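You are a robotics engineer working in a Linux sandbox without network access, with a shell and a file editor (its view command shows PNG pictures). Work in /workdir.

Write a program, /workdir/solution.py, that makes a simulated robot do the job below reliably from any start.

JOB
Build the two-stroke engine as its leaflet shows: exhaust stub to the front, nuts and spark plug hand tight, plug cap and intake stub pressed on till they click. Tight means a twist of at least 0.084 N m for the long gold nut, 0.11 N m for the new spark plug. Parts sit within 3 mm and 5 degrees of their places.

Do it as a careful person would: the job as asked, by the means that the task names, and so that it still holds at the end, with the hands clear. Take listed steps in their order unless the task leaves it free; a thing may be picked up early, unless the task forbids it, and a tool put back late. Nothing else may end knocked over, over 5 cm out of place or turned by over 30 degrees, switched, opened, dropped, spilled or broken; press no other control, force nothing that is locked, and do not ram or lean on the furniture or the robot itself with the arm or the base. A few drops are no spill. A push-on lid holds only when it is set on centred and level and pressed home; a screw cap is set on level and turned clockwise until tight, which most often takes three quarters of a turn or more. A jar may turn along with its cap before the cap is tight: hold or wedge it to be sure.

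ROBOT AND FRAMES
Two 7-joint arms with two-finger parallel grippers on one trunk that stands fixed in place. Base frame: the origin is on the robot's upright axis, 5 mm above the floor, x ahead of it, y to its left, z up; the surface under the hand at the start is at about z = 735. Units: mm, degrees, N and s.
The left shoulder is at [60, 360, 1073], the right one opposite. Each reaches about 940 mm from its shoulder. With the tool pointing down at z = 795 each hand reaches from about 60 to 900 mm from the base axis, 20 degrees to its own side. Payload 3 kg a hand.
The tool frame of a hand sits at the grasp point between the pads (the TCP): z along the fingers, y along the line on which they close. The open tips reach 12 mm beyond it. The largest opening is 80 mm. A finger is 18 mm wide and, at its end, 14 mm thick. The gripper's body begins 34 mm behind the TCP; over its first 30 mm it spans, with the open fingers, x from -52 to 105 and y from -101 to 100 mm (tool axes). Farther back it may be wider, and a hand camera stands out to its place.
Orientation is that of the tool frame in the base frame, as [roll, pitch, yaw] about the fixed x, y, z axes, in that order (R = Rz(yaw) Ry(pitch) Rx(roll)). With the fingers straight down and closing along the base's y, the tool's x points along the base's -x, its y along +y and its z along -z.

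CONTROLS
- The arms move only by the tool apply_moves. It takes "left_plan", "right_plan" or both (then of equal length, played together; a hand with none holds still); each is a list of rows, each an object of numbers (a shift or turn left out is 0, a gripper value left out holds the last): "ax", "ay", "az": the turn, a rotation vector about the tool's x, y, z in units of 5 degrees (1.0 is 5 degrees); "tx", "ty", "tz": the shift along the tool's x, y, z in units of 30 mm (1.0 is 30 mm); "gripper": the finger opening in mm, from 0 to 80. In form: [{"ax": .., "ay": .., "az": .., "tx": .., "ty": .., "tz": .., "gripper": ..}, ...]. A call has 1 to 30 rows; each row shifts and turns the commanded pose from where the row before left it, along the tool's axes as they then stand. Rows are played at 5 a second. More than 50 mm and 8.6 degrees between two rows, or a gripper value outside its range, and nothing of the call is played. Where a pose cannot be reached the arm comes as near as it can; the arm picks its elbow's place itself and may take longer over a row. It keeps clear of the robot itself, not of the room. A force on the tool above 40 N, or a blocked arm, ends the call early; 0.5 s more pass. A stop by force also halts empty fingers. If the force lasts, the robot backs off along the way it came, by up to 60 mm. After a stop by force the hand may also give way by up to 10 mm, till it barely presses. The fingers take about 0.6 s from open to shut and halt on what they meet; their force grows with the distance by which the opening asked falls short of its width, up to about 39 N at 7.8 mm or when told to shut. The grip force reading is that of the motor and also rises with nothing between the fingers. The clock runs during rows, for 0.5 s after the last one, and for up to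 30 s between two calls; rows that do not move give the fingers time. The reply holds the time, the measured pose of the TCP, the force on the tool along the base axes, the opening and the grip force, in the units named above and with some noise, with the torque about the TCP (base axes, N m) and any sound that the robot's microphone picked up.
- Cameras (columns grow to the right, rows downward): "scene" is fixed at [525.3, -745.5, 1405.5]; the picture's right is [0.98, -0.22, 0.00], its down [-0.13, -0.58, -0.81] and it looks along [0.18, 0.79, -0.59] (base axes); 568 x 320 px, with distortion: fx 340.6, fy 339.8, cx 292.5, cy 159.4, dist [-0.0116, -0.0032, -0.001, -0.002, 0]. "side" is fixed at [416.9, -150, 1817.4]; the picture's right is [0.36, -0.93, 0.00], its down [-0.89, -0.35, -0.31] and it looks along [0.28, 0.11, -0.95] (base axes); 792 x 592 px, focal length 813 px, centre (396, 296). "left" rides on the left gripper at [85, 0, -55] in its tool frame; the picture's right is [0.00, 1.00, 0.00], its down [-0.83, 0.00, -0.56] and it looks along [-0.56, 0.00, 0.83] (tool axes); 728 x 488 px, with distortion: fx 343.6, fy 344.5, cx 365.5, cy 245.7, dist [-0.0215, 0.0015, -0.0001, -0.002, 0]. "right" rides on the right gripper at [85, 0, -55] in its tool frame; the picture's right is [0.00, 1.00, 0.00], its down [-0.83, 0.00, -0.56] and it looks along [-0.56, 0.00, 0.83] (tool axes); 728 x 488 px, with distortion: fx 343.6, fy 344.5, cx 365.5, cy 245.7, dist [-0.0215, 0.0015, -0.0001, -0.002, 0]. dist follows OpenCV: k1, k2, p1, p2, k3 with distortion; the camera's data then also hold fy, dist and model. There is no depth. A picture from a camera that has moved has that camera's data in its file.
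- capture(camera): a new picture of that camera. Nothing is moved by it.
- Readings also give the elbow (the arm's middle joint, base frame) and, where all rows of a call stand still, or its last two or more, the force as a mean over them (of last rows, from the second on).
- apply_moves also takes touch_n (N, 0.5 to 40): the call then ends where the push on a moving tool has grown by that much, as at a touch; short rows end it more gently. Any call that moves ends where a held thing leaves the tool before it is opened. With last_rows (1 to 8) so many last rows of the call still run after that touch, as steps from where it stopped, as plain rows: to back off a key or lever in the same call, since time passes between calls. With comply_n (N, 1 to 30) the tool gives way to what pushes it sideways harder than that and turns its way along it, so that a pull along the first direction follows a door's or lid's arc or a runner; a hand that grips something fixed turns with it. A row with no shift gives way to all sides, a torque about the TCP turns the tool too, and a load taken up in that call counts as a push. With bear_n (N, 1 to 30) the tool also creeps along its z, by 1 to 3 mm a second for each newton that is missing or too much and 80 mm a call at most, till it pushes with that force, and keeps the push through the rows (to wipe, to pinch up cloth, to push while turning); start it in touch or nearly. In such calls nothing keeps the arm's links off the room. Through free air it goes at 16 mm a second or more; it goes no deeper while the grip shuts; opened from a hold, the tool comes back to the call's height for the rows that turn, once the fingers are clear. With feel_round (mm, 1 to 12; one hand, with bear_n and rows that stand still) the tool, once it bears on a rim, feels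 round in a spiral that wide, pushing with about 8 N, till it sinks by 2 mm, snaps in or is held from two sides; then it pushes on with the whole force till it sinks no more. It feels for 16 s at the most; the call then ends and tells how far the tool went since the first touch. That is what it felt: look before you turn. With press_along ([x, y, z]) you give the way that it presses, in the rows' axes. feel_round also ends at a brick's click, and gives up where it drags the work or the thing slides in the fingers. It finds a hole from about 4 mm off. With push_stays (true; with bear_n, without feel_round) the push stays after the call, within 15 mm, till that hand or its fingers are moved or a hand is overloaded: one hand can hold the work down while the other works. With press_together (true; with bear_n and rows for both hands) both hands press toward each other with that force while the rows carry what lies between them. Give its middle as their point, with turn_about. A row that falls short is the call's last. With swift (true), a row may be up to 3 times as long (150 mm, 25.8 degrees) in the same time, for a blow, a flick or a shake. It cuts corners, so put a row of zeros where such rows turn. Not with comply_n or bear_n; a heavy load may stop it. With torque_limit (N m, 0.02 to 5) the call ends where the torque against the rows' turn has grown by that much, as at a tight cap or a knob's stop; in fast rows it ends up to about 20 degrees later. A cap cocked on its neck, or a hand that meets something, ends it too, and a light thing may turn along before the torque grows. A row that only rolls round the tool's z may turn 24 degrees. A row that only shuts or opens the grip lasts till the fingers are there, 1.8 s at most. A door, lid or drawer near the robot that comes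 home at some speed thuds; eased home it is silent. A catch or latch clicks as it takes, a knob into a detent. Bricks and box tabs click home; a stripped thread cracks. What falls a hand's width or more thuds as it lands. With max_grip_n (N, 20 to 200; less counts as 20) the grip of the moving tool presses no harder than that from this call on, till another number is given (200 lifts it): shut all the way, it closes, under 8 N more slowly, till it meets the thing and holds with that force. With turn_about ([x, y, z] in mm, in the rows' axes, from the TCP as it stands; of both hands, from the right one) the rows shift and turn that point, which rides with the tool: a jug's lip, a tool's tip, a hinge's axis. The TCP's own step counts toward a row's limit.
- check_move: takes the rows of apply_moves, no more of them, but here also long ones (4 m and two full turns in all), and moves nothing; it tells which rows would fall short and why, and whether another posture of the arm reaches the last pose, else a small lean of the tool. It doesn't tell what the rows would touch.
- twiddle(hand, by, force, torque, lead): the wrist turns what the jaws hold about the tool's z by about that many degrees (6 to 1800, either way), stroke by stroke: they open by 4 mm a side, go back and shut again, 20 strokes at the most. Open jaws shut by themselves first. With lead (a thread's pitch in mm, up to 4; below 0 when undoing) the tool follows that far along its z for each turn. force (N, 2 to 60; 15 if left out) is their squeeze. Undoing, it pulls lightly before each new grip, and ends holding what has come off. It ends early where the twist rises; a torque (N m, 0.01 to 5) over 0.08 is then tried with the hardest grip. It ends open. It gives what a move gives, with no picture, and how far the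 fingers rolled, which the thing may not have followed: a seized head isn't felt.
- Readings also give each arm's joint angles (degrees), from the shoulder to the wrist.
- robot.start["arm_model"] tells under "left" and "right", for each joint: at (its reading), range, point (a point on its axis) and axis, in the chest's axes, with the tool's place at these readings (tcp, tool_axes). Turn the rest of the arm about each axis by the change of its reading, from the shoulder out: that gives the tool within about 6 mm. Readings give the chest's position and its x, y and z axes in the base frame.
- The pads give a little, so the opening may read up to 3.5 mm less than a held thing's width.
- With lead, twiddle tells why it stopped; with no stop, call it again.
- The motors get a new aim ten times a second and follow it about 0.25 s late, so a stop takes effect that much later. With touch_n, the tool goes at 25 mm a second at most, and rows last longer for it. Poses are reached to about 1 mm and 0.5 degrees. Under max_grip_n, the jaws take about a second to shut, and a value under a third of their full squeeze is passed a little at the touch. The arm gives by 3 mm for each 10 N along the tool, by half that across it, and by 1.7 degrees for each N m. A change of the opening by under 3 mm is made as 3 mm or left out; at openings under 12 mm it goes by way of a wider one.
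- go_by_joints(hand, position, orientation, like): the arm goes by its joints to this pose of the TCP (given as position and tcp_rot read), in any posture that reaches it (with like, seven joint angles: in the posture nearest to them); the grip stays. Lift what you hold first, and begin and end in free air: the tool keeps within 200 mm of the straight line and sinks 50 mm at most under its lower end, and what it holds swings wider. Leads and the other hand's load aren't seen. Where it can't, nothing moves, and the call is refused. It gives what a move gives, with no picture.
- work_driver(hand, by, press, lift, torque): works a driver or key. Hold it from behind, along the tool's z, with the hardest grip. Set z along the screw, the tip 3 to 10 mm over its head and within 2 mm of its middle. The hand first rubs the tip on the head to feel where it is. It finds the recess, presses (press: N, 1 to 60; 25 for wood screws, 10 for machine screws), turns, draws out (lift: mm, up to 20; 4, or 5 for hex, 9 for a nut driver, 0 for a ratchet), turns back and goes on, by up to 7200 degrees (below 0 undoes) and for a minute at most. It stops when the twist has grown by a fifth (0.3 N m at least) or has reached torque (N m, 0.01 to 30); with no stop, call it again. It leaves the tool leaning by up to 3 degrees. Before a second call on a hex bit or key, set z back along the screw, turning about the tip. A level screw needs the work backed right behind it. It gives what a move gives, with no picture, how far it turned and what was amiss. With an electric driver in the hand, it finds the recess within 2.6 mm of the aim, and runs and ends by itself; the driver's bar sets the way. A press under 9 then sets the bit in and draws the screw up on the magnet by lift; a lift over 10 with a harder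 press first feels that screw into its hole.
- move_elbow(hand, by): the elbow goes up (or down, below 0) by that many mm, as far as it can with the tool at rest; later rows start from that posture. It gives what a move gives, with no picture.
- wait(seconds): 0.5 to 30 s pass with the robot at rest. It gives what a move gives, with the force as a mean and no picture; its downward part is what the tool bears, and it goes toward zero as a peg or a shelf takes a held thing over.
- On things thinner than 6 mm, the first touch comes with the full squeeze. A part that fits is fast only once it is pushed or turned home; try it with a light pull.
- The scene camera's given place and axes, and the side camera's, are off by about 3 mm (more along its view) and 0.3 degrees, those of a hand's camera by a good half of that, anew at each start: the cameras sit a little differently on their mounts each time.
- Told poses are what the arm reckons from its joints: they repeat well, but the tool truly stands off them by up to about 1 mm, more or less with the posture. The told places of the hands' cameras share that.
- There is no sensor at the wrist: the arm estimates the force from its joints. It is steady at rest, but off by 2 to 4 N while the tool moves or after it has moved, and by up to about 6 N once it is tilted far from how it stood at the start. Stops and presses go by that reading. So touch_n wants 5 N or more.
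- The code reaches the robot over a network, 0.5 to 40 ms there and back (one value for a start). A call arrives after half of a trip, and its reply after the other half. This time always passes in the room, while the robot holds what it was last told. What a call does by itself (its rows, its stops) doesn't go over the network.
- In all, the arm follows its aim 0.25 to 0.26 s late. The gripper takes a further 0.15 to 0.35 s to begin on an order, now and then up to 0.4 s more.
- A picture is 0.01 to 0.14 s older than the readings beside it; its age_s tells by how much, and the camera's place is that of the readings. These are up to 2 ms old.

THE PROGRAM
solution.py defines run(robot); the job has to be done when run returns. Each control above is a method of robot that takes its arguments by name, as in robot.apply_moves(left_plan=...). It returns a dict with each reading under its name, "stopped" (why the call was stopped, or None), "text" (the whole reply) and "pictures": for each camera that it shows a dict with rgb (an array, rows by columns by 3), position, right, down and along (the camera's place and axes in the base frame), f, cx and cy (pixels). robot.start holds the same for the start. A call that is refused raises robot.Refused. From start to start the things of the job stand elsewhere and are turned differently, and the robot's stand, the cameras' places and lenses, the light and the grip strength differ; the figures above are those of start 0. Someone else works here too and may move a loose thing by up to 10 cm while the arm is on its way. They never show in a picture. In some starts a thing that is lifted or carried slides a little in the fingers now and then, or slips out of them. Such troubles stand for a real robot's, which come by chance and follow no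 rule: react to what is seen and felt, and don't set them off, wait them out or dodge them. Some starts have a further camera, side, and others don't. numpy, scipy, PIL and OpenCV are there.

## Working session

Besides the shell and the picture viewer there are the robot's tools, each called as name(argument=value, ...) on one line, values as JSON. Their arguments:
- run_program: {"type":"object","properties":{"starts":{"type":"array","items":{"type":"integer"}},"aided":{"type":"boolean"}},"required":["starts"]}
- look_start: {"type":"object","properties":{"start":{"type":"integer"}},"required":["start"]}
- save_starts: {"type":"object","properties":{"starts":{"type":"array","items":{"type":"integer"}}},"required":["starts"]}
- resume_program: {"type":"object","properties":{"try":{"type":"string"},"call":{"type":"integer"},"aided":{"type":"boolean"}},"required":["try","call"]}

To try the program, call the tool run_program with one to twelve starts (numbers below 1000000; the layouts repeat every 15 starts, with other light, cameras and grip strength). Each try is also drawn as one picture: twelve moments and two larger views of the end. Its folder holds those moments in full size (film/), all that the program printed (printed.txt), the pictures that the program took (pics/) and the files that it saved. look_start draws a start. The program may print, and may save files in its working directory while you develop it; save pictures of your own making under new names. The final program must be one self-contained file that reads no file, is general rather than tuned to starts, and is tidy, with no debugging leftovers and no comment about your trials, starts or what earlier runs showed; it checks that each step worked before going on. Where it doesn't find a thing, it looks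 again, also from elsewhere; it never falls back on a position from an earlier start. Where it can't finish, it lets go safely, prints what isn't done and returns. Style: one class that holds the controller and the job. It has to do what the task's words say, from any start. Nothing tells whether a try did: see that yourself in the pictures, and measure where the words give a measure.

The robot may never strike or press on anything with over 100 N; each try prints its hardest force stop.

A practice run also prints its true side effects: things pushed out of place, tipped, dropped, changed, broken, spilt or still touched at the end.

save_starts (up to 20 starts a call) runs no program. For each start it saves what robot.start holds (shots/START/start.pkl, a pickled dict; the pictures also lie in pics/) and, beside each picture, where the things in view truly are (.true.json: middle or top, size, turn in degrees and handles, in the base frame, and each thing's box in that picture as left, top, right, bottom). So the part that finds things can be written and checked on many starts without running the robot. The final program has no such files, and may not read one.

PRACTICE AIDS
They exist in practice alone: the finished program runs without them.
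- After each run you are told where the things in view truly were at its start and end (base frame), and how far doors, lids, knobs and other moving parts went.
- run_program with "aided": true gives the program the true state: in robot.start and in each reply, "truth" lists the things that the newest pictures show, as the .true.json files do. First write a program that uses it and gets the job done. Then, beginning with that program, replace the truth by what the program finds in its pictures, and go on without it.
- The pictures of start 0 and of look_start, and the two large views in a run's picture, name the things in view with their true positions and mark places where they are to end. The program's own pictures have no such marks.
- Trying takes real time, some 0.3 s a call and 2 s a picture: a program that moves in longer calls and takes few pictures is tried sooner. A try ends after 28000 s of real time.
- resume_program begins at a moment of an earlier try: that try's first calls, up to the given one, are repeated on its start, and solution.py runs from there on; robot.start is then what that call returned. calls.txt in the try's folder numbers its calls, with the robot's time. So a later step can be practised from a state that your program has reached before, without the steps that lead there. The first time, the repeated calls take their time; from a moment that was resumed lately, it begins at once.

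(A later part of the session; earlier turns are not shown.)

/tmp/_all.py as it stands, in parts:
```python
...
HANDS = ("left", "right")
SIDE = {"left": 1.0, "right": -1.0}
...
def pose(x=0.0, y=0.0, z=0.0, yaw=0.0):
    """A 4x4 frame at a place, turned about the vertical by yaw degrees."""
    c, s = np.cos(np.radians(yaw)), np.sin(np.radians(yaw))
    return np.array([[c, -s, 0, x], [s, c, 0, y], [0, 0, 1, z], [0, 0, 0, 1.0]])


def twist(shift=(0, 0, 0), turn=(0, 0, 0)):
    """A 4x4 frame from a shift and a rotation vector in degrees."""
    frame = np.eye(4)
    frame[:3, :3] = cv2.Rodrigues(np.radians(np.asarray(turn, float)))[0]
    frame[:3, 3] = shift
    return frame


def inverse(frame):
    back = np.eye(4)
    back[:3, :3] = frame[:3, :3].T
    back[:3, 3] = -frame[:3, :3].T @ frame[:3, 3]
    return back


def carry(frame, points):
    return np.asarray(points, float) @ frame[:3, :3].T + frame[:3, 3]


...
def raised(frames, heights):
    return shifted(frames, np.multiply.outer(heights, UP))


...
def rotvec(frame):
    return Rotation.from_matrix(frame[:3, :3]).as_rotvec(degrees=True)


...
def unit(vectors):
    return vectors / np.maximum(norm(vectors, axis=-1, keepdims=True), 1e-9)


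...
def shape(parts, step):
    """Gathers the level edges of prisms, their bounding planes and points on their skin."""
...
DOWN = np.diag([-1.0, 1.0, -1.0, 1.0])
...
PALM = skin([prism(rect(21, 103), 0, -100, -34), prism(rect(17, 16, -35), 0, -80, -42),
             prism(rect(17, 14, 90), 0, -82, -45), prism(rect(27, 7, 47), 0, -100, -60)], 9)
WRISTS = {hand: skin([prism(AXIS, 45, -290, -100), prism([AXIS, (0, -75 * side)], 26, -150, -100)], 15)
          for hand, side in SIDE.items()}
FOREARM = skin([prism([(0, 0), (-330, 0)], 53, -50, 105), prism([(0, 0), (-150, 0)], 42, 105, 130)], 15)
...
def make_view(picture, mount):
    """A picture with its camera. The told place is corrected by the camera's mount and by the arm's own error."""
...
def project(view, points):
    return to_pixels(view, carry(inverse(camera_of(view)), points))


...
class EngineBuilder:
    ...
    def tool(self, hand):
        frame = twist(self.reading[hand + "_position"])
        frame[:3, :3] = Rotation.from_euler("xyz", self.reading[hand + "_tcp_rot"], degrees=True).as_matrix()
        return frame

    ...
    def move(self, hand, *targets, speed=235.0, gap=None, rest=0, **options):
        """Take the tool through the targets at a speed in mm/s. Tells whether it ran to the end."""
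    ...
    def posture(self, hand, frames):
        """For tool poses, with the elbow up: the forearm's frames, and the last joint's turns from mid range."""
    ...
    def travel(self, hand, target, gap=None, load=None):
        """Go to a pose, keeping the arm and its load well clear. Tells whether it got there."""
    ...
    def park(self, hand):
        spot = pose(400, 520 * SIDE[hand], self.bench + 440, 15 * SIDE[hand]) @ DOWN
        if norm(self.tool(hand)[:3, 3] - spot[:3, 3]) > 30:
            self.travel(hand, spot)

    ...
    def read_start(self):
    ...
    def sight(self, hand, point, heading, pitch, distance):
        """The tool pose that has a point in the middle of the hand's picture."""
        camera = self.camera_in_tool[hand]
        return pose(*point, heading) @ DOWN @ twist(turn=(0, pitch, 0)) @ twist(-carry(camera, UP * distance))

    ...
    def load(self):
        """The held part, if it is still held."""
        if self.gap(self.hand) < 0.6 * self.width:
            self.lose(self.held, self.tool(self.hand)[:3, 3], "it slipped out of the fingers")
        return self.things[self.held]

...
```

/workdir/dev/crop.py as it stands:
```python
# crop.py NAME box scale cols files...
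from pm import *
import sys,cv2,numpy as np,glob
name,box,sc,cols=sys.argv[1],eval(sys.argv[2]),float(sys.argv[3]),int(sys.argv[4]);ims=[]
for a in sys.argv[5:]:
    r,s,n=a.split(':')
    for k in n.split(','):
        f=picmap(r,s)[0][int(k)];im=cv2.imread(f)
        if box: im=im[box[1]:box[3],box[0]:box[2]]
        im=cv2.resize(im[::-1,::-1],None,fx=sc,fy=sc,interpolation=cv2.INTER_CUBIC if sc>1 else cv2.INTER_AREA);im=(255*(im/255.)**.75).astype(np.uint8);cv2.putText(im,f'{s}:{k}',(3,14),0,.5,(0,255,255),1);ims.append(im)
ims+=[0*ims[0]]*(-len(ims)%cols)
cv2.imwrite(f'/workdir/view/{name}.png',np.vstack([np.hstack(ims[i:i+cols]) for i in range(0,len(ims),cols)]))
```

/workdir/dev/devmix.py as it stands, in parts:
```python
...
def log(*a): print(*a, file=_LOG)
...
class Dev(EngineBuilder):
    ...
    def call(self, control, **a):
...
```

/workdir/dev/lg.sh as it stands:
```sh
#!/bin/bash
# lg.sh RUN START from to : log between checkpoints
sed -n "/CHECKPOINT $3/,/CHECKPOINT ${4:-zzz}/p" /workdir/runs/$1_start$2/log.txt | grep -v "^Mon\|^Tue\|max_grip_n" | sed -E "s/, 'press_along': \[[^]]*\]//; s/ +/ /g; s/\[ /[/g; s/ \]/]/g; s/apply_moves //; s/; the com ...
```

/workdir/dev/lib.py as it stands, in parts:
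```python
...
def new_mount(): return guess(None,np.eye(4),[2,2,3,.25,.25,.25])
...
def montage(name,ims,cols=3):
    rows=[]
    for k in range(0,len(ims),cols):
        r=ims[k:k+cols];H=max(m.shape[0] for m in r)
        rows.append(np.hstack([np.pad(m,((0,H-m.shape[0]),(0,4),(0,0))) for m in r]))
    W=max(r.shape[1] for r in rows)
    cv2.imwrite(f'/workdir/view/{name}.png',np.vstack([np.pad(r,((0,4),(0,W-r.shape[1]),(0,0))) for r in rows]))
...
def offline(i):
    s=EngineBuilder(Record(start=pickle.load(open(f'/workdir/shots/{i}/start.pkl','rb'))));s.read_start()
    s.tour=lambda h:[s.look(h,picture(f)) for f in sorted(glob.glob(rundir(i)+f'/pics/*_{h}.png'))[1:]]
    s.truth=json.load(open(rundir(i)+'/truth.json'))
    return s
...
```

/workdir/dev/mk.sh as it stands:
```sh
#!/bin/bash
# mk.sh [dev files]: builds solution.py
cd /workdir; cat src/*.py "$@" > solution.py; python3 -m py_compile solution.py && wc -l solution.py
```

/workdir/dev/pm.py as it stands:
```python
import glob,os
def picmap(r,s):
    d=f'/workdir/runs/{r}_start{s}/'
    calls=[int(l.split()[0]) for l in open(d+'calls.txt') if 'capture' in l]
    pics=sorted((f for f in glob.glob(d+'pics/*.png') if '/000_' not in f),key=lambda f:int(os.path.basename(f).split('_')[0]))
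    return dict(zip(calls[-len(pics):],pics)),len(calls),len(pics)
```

View /workdir/runs/021_start5/film.png

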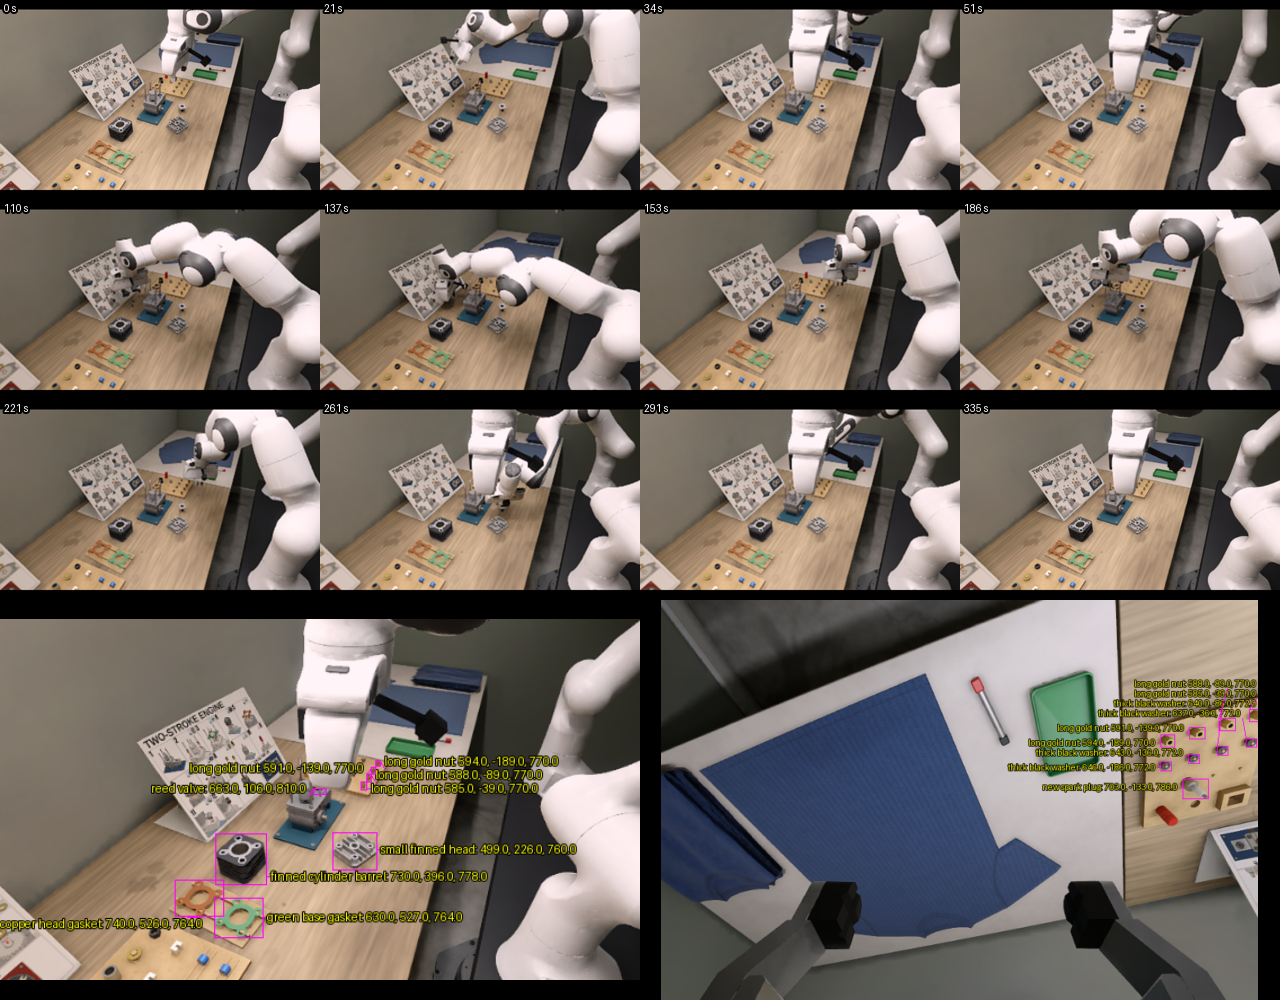

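```bash
cd /workdir; W=200 dev/lg.sh 021 4 search | grep -v '^ *File\|^    \|Traceback' | head -12; cd dev; python3 crop.py a None 0.62 3 021:4:57,59,61,64,67,80
```

```text
CHECKPOINT search call 55 clock 109.7
 spot #80 dowel 1 [589.78 -90.22 740.03] yaw 81.93 tilt 90.80 score 0.58 n 202
 TRUE [([583.0, -88.0, 740.0], 91.0, 90), ([778.0, -396.0, 742.0], 44.0, 0)]
PLAN dowel 1 None 6s
PLAN dowel 1 None 6s
PRINT The dowel: no hand can get at it.
PLAN dowel 1 None 6s
PLAN dowel 1 None 6s
PRINT The dowel: no hand can get at it.
PLAN dowel 1 None 7s
PLAN dowel 1 None 7s
PRINT The dowel: no hand can get at it.
```

View /workdir/view/a.png

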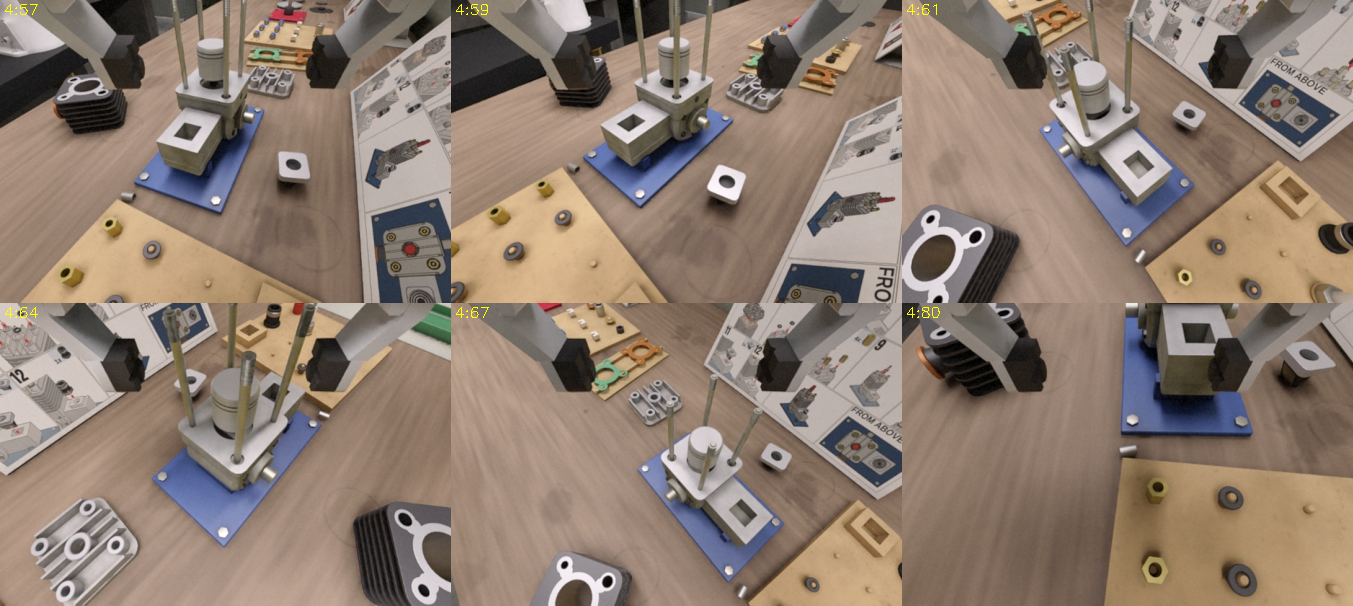

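```bash
cd /workdir; grep -l "left the tool" runs/*/log.txt | tr '\n' ' '; cat > dev/e2.py <<'E'
def chain(m, q):
    T = np.eye(4); P = []; A = []
    for j in range(7):
        p = np.array(m['point'][j]); P.append(carry(T, p)); A.append(T[:3, :3] @ m['axis'][j]); T = T @ twist(p) @ twist(turn=np.array(m['axis'][j]) * (q[j] - m['at'][j])) @ twist(-p)
    F = twist(m['tcp']); F[:3, :3] = np.array(m['tool_axes']).T; F = T @ F
    return F, np.c_[np.radians(np.cross(A, F[:3, 3] - P)), A].T
def run(robot):
    s = Dev(robot); s.read_start(); out = []
    def keep(tag, pic=None):
        r = s.reading; out.append((tag, {k: v for k, v in r.items() if k not in ('pictures', 'truth')}, pic)); log(tag, [r[h + '_joint angles'] for h in HANDS], r['clock'])
    for h, o in (HANDS, HANDS[::-1]):
        sd = SIDE[h]; s.park(h); s.park(o)
        for hd, yaws in ((90, (0, 90, -60)), (125, (-60, 0, 90))):
            s.travel(o, s.sight(o, (500, 130 * sd, 1180), hd * sd, -50, 380), gap=80)
            for yaw in yaws:
                s.travel(h, pose(520, 130 * sd, 1040, -sd * yaw) @ DOWN, gap=40)
                keep((h, hd, yaw), s.call('capture', camera=o)['pictures'][o])
    s.park('left'); h = 'right'; m = robot.start['arm_model'][h]
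    s.travel(h, pose(780, -150, 1000, 30) @ DOWN @ twist(turn=(0, -20, 0))); keep('there')
    for d in (15, -30, 3):
        q = np.array(s.reading[h + '_joint angles']); F = chain(m, q)[0]
        for i in range(14):
            q[6] += d / 10 * (i < 10); G, J = chain(m, q); q[:6] += np.linalg.solve(J[:, :6], np.r_[F[:3, 3] - G[:3, 3], rotvec(F @ inverse(G))])
        log('want', q)
        r = s.call('go_by_joints', hand=h, position=s.reading[h + '_position'], orientation=s.reading[h + '_tcp_rot'], like=q.tolist()); keep(d); log(r['text'])
        s.aim[h] = s.tool(h); s.move(h, raised(s.aim[h], -80), speed=50, rest=1); keep('down'); log(s.aim[h][:3, 3], s.tool(h)[:3, 3])
        s.move(h, raised(s.aim[h], 80), speed=50, rest=1); keep('up')
    pickle.dump((robot.start['arm_model'], out), open('out.pkl', 'wb'))
E
dev/mk.sh dev/devmix.py dev/e2.py
```

```text
runs/008_start0/log.txt runs/012_start0/log.txt runs/016_start4/log.txt runs/016_start9/log.txt runs/021_start4/log.txt 1601 solution.py
```

run_program(starts=[5], aided=true)

```text
start 5: the program ran to its end; ended at 97 s after 43 calls; force stops 0; side effects: none; picture: runs/022_start5/film.png
truly, at the start (base frame, mm): green base gasket middle [630.0, 527.0, 764.0], turned -91.0 degrees; copper head gasket middle [740.0, 526.0, 764.0], turned -91.0 degrees; finned cylinder barrel middle [730.0, 396.0, 778.0], turned 89.0 degrees; small finned head middle [499.0, 226.0, 760.0], turned 70.0 degrees; hollow dowel middle [819.0, 152.0, 755.0], turned -17.0 degrees; hollow dowel middle [796.0, 194.0, 755.0], turned -142.0 degrees; thick black washer middle [637.0, -36.0, 772.0], turned -87.0 degrees; thick black washer middle [640.0, -86.0, 772.0], turned -87.0 degrees; thick black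 washer middle [643.0, -136.0, 772.0], turned -87.0 degrees; thick black washer middle [646.0, -186.0, 772.0], turned -87.0 degrees; reed valve middle [526.0, 97.0, 764.0], turned 128.0 degrees; long gold nut middle [585.0, -39.0, 770.0], turned -87.0 degrees; long gold nut middle [588.0, -89.0, 770.0], turned -87.0 degrees; long gold nut middle [591.0, -139.0, 770.0], turned -87.0 degrees; long gold nut middle [594.0, -189.0, 770.0], turned -87.0 degrees; new spark plug middle [703.0, -133.0, 786.0], turned -87.0 degrees
truly, at the end (base frame, mm): green base gasket middle [630.0, 527.0, 764.0], turned -91.0 degrees; copper head gasket middle [740.0, 526.0, 764.0], turned -91.0 degrees; finned cylinder barrel middle [730.0, 396.0, 778.0], turned 89.0 degrees; small finned head middle [499.0, 226.0, 760.0], turned 70.0 degrees; hollow dowel middle [819.0, 152.0, 755.0], turned -17.0 degrees; hollow dowel middle [796.0, 194.0, 755.0], turned -142.0 degrees; thick black washer middle [637.0, -36.0, 772.0], turned -87.0 degrees; thick black washer middle [640.0, -86.0, 772.0], turned -87.0 degrees; thick black washer middle [643.0, -136.0, 772.0], turned -87.0 degrees; thick black washer middle [646.0, -186.0, 772.0], turned -87.0 degrees; reed valve middle [526.0, 97.0, 764.0], turned 128.0 degrees; long gold nut middle [585.0, -39.0, 770.0], turned -87.0 degrees; long gold nut middle [588.0, -89.0, 770.0], turned -87.0 degrees; long gold nut middle [591.0, -139.0, 770.0], turned -87.0 degrees; long gold nut middle [594.0, -189.0, 770.0], turned -87.0 degrees; new spark plug middle [703.0, -133.0, 786.0], turned -87.0 degrees
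```

```bash
cd /workdir; grep -v "^left_\|^chest\|^right_\(f\|m\|e\|j\)" runs/022_start5/log.txt | sed -n '13,60p' | cut -c1-170; cat > /tmp/e2.py <<'E'
exec(open('/workdir/dev/lib.py').read())
def chain(m,q,n):
    T=np.eye(4)
    for j in range(n):
        p=np.array(m['point'][j]);T=T@twist(p)@twist(turn=np.array(m['axis'][j])*(q[j]-m['at'][j]))@twist(-p)
    return T
M,out=pickle.load(open('/workdir/runs/022_start5/out.pkl','rb'));s=offline(5);ims=[]
for tag,r,pic in out[:12]:
    h=tag[0];m=M[h];s.reading=r;q=r[h+'_joint angles'];T=chain(m,q,5);W=carry(T,m['point'][5])+[0,0,1073.1];S=s.shoulder[h]
    fa=s.posture(h,s.tool(h))[0];hinge=T[:3,:3]@m['axis'][5];al=unit(T[:3,:3]@m['axis'][4]);al*=np.sign(al@(W-S));hinge*=np.sign(hinge@fa[:3,2]);F=np.eye(4);F[:3]=np.c_[al,np.cross(hinge,al),hinge,W]
    v=make_view(pic,new_mount());im=cv2.resize(v.rgb[:,:,::-1],None,fx=1.2,fy=1.2)
    for fr,P,c in ((s.tool(h),PALM,(0,255,0)),(s.tool(h),WRISTS[h],(255,0,255)),(F,FOREARM,(0,160,255))):
        mask=np.zeros(im.shape[:2],np.uint8)
        for p in project(v,carry(fr,P))*1.2: cv2.circle(mask,tuple(p.astype(int)),12,1,-1)
        mask=cv2.erode(mask,cv2.getStructuringElement(cv2.MORPH_ELLIPSE,(25,25)))
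        cv2.drawContours(im,cv2.findContours(mask,cv2.RETR_EXTERNAL,cv2.CHAIN_APPROX_NONE)[0],-1,c,1)
    im=im[::-1,::-1][:,180:700].copy();cv2.putText(im,str(tag),(3,14),0,.5,(0,255,255),1);ims.append(im)
montage('a',ims[:6]);montage('b',ims[6:])
E
python3 /tmp/e2.py
```

```text
there [[-6.3, -34.7, -14.8, 134.7, -8.5, 79.3, -1.9], [22.4, 30.3, -8.0, 92.7, 14.3, 38.1, -23.4]] 77.2
want [ -4.6   32.26  23.8   92.83 -11.23  37.75  -8.4 ]
  #35 go_by_joints right {'position': [779.7, -151.3, 1000.8], 'orientation': [-180.0, 20.4, -150.2], 'like': [-4.598290305906321, 32.256229485866335, 23.79601254836608, 
15 [[-6.3, -34.7, -14.8, 134.6, -8.5, 79.4, -1.9], [-3.6, 32.1, 22.6, 92.8, -10.7, 37.8, -8.5]] 78.9
clock: 78.9
right_position: [779.6, -151.1, 1000.7]
right_tcp_rot: [-179.8, 20.3, -150.3]
down [[-6.3, -34.7, -14.8, 134.7, -8.5, 79.3, -1.9], [-1.7, 38.5, 19.9, 94.7, -13.0, 29.5, -7.4]] 81.2
[ 779.6 -151.1  920.7] [ 779.5 -151.   920.3]
up [[-6.3, -34.7, -14.8, 134.7, -8.5, 79.3, -1.9], [-3.2, 31.9, 22.1, 92.9, -10.1, 37.7, -8.8]] 83.6
want [ 51.36  39.11 -44.87  90.48  44.    46.17 -38.8 ]
  #38 go_by_joints right {'position': [779.2, -151.2, 1000.6], 'orientation': [-179.8, 20.3, -150.3], 'like': [51.356499047209994, 39.109394860406, -44.87304681728311, 90
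-30 [[-6.3, -34.7, -14.8, 134.7, -8.5, 79.3, -1.9], [49.3, 37.7, -41.8, 90.8, 41.0, 44.9, -37.4]] 86.2
clock: 86.2
right_position: [779.3, -150.7, 1001.0]
right_tcp_rot: [-179.7, 20.3, -150.3]
down [[-6.3, -34.7, -14.8, 134.7, -8.5, 79.3, -1.9], [45.6, 43.1, -35.7, 92.4, 45.6, 37.4, -41.5]] 88.7
[ 779.3 -150.7  921. ] [ 779.1 -151.9  920.6]
up [[-6.3, -34.7, -14.8, 134.7, -8.5, 79.3, -1.9], [48.6, 37.4, -40.8, 90.9, 40.1, 44.6, -37.1]] 91.3
want [ 43.4   34.92 -33.76  91.45  34.04  42.49 -34.1 ]
  #41 go_by_joints right {'position': [779.4, -151.5, 1000.8], 'orientation': [-179.7, 20.3, -150.3], 'like': [43.39829654380383, 34.91920682288581, -33.7562990890091, 91
3 [[-6.3, -34.7, -14.8, 134.7, -8.5, 79.3, -1.9], [41.7, 34.3, -31.6, 91.5, 32.2, 42.0, -33.1]] 92.3
clock: 92.3
right_position: [779.7, -151.9, 1000.9]
right_tcp_rot: [-179.6, 20.3, -150.2]
down [[-6.3, -34.7, -14.8, 134.7, -8.5, 79.3, -1.9], [38.6, 40.1, -26.5, 93.3, 36.5, 34.1, -36.9]] 94.7
[ 779.7 -151.9  920.9] [ 778.9 -151.1  920.5]
up [[-6.3, -34.7, -14.8, 134.7, -8.5, 79.3, -1.9], [40.2, 33.7, -29.7, 91.7, 30.7, 41.5, -32.3]] 97.0
```

View /workdir/view/b.png

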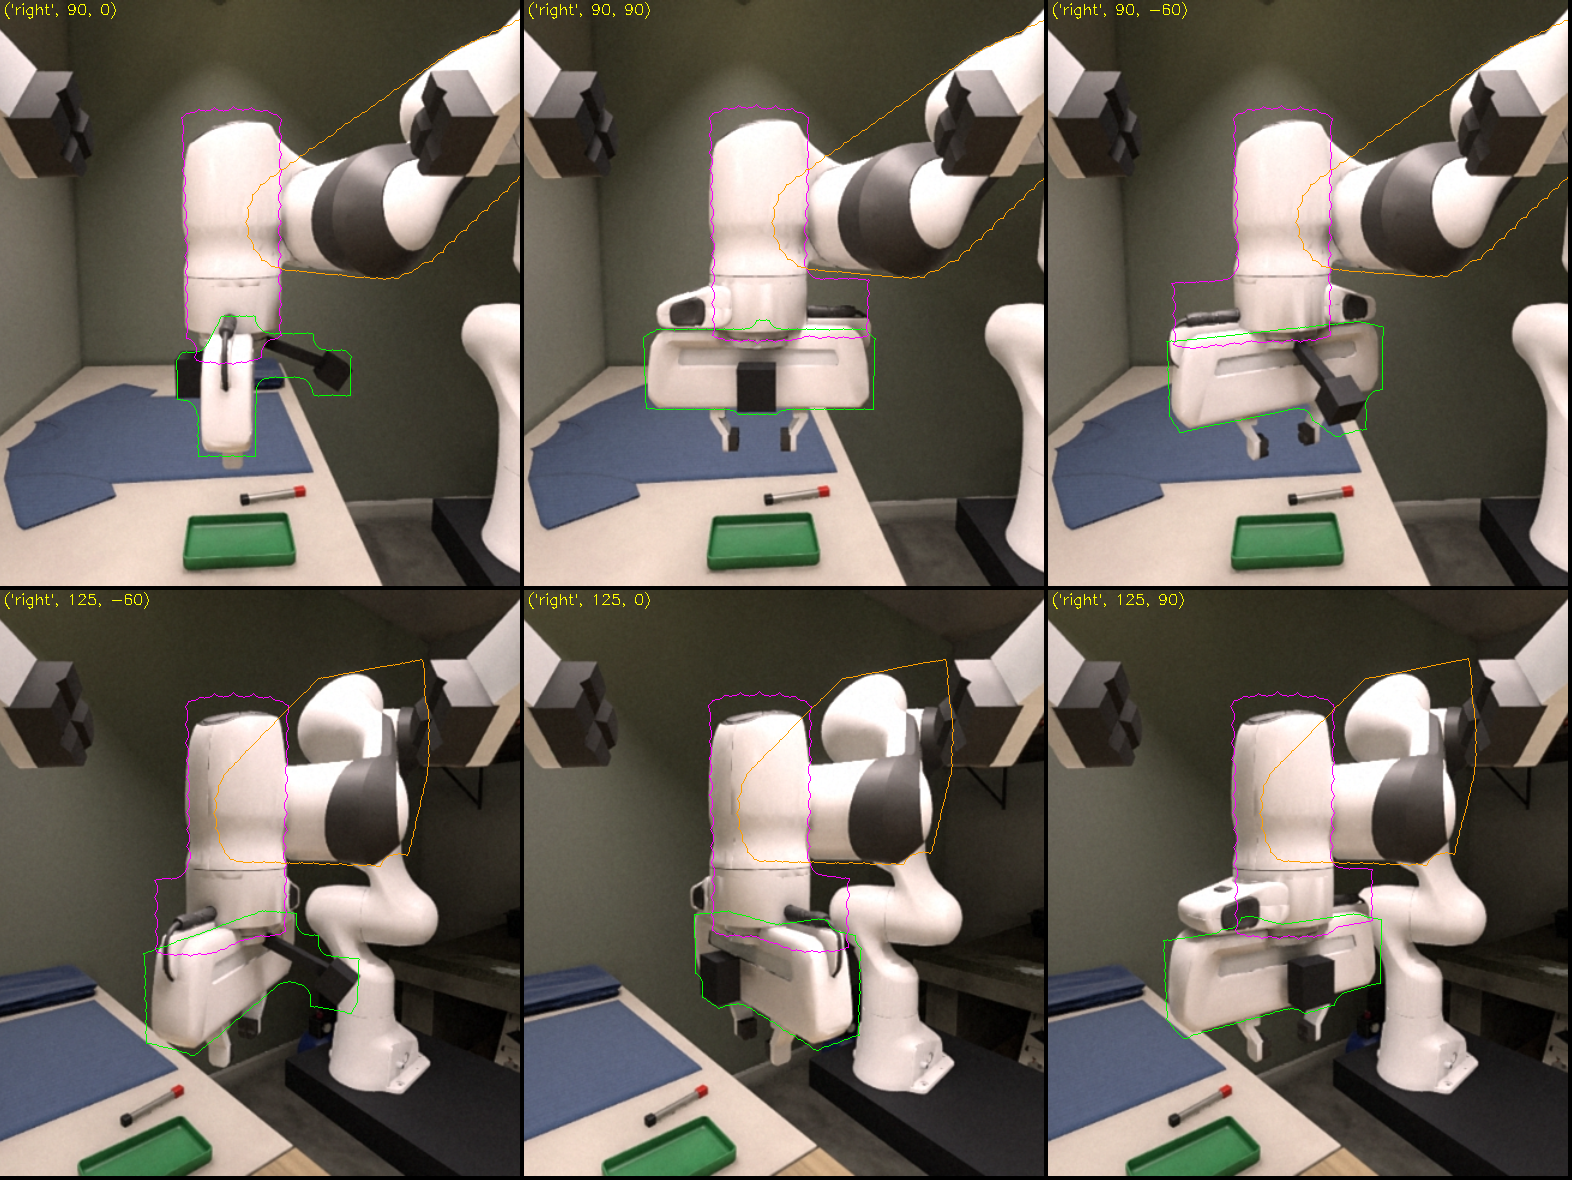

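View /workdir/view/a.png

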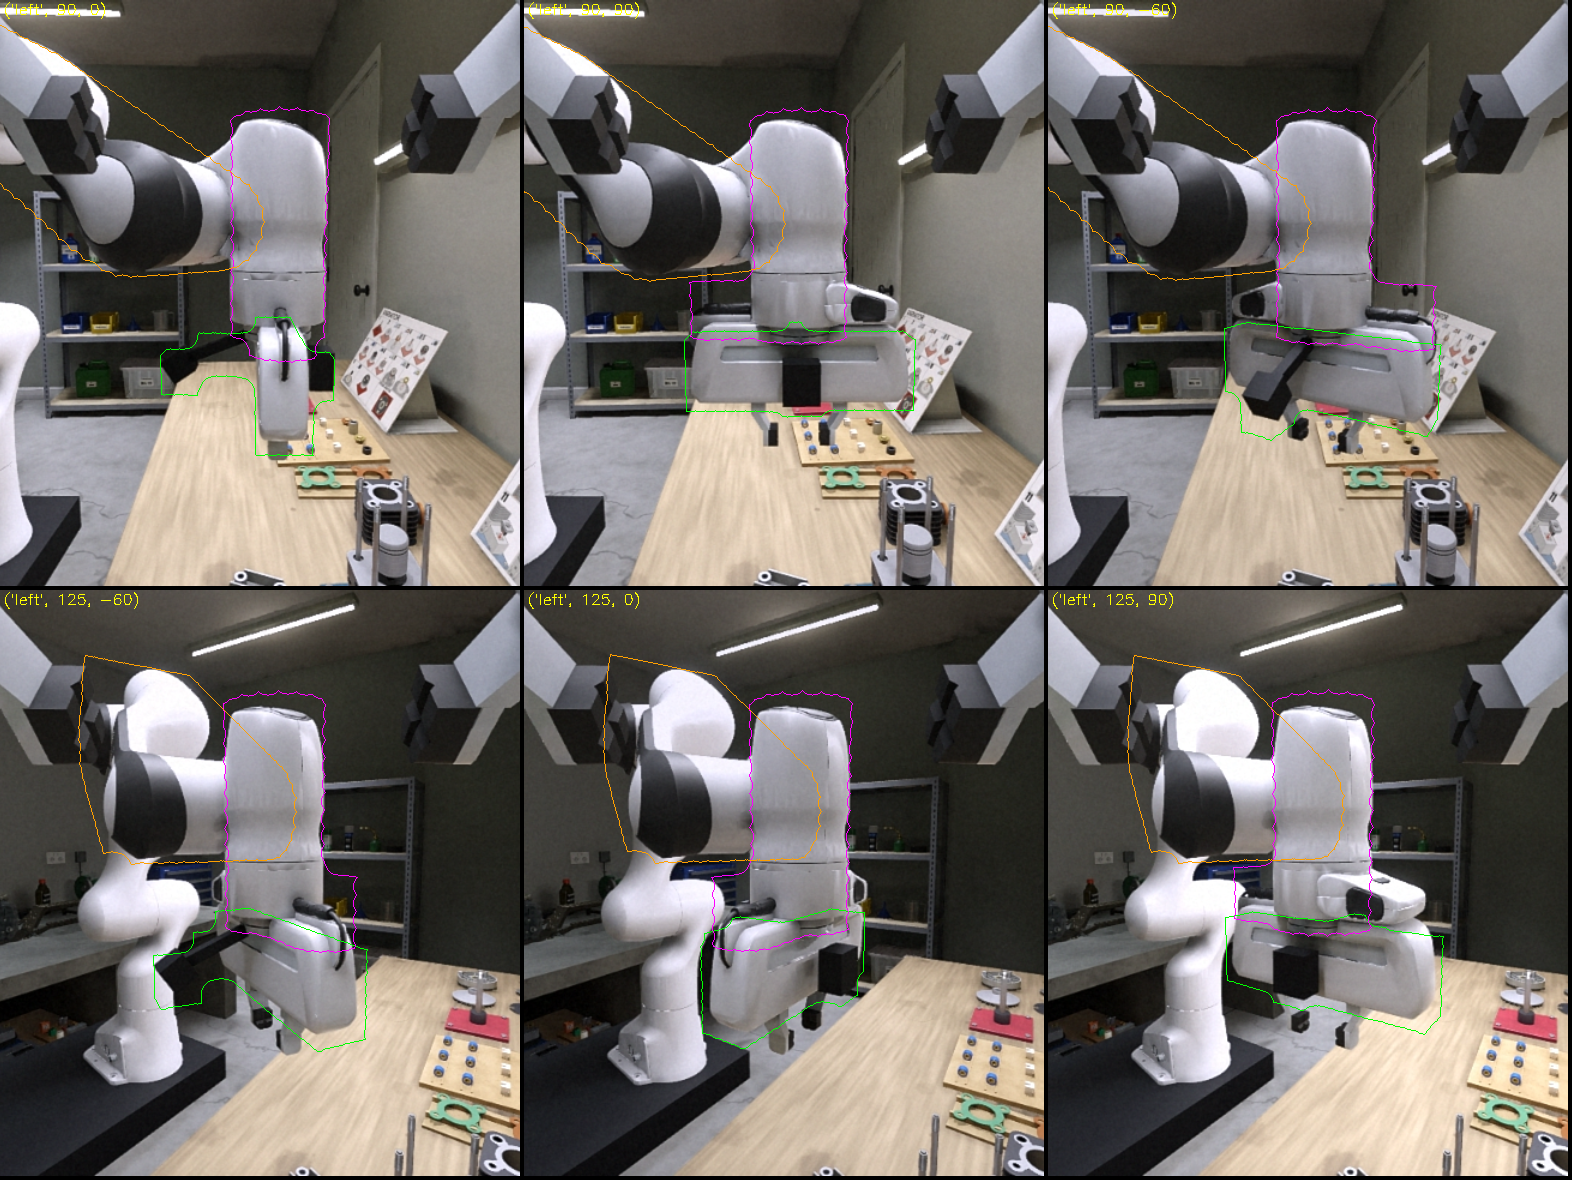

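```bash
cd /workdir; for f in 016_start4 016_start9; do grep -B3 -A2 "left the tool" runs/$f/log.txt | cut -c1-220; done; grep -h "left the tool" runs/008_start0/log.txt runs/012_start0/log.txt | cut -c1-200; for s in 4 6 8 9 13 14; do echo $s $(grep -c "^PLAN" runs/016_start$s/log.txt) $(grep CHECKPOINT runs/016_start$s/log.txt | tail -1); done; grep -n "terrain\[\|)\[0\]\|lift_needed\|overlaps\|posture(\|strain(" src/*.py | cut -c1-60 | wc -l
```

```text
 line_up None
  #605 apply_moves left {} p[665.5, 52.9, 963.6] F[-5.4, 4.6, 13.4] gap 9.9/37.9 stopped in row 3 (left hand): the force on the tool passed its limit at 49 N (the readings are from after the stop); the commanded pose is 
 hold #606 [  1.02  -0.14 -55.28] r[0.16 3.7  0.69] 0.60/163 LOOSE 9.9
  #607 apply_moves left {} p[666.1, 52.1, 1021.4] F[-0.3, -0.2, 0.2] gap 0.0/29.5 stopped in row 3 (left hand): the held thing left the tool; the commanded pose is now the measured one
PRINT The spark plug: it slipped out of the fingers.
 spot plug False
 follow [642.82 -30.54 933.83] yaw 18.00 tilt 0.64 score 0.86 n 301
 follow [643.16 -30.36 933.35] yaw 17.67 tilt 0.64 score 0.80 n 448
  #433 apply_moves right {'max_grip_n': 200} p[642.7, -30.9, 950.8] F[2.0, -2.8, 3.0] gap 12.6/41.0 
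  #435 apply_moves right {} p[642.9, -30.7, 982.6] F[-1.8, -0.3, 1.4] gap 0.0/31.5 stopped in row 5 (right hand): the held thing left the tool; the commanded pose is now the measured one
PRINT The long gold nut: it slipped out of the fingers.
 spot nut 2 False
  #116 apply_moves left {} p[661.1, 82.6, 969.8] F[-1.2, 0.1, -1.7] gap 0.0/30.6 heard: thud | stopped in row 12 (left hand): the held thing left the tool; the commanded pose is now the measured one
  #372 apply_moves right {} p[671.9, -192.5, 796.7] F[0.8, 1.2, -1.7] gap 0.0/30.0 stopped in row 4 (right hand): the held thing left the tool; the commanded pose is now the measured one
  #376 apply_moves right {} p[758.8, -116.6, 1029.5] F[0.8, -0.5, 0.1] gap 0.0/29.9 heard: thud | stopped in row 10 (right hand): the held thing left the tool; the commanded pose is now the measured o
4 24 CHECKPOINT plug call 531 clock 1313.3
6 9 CHECKPOINT washer 2 call 239 clock 337.3
8 15 CHECKPOINT dowel 2 call 66 clock 115.3
9 18 CHECKPOINT nut 2 call 378 clock 615.5
13 41 CHECKPOINT cap call 511 clock 1381.5
14 16 CHECKPOINT dowel 1 call 38 clock 104.8
39
```

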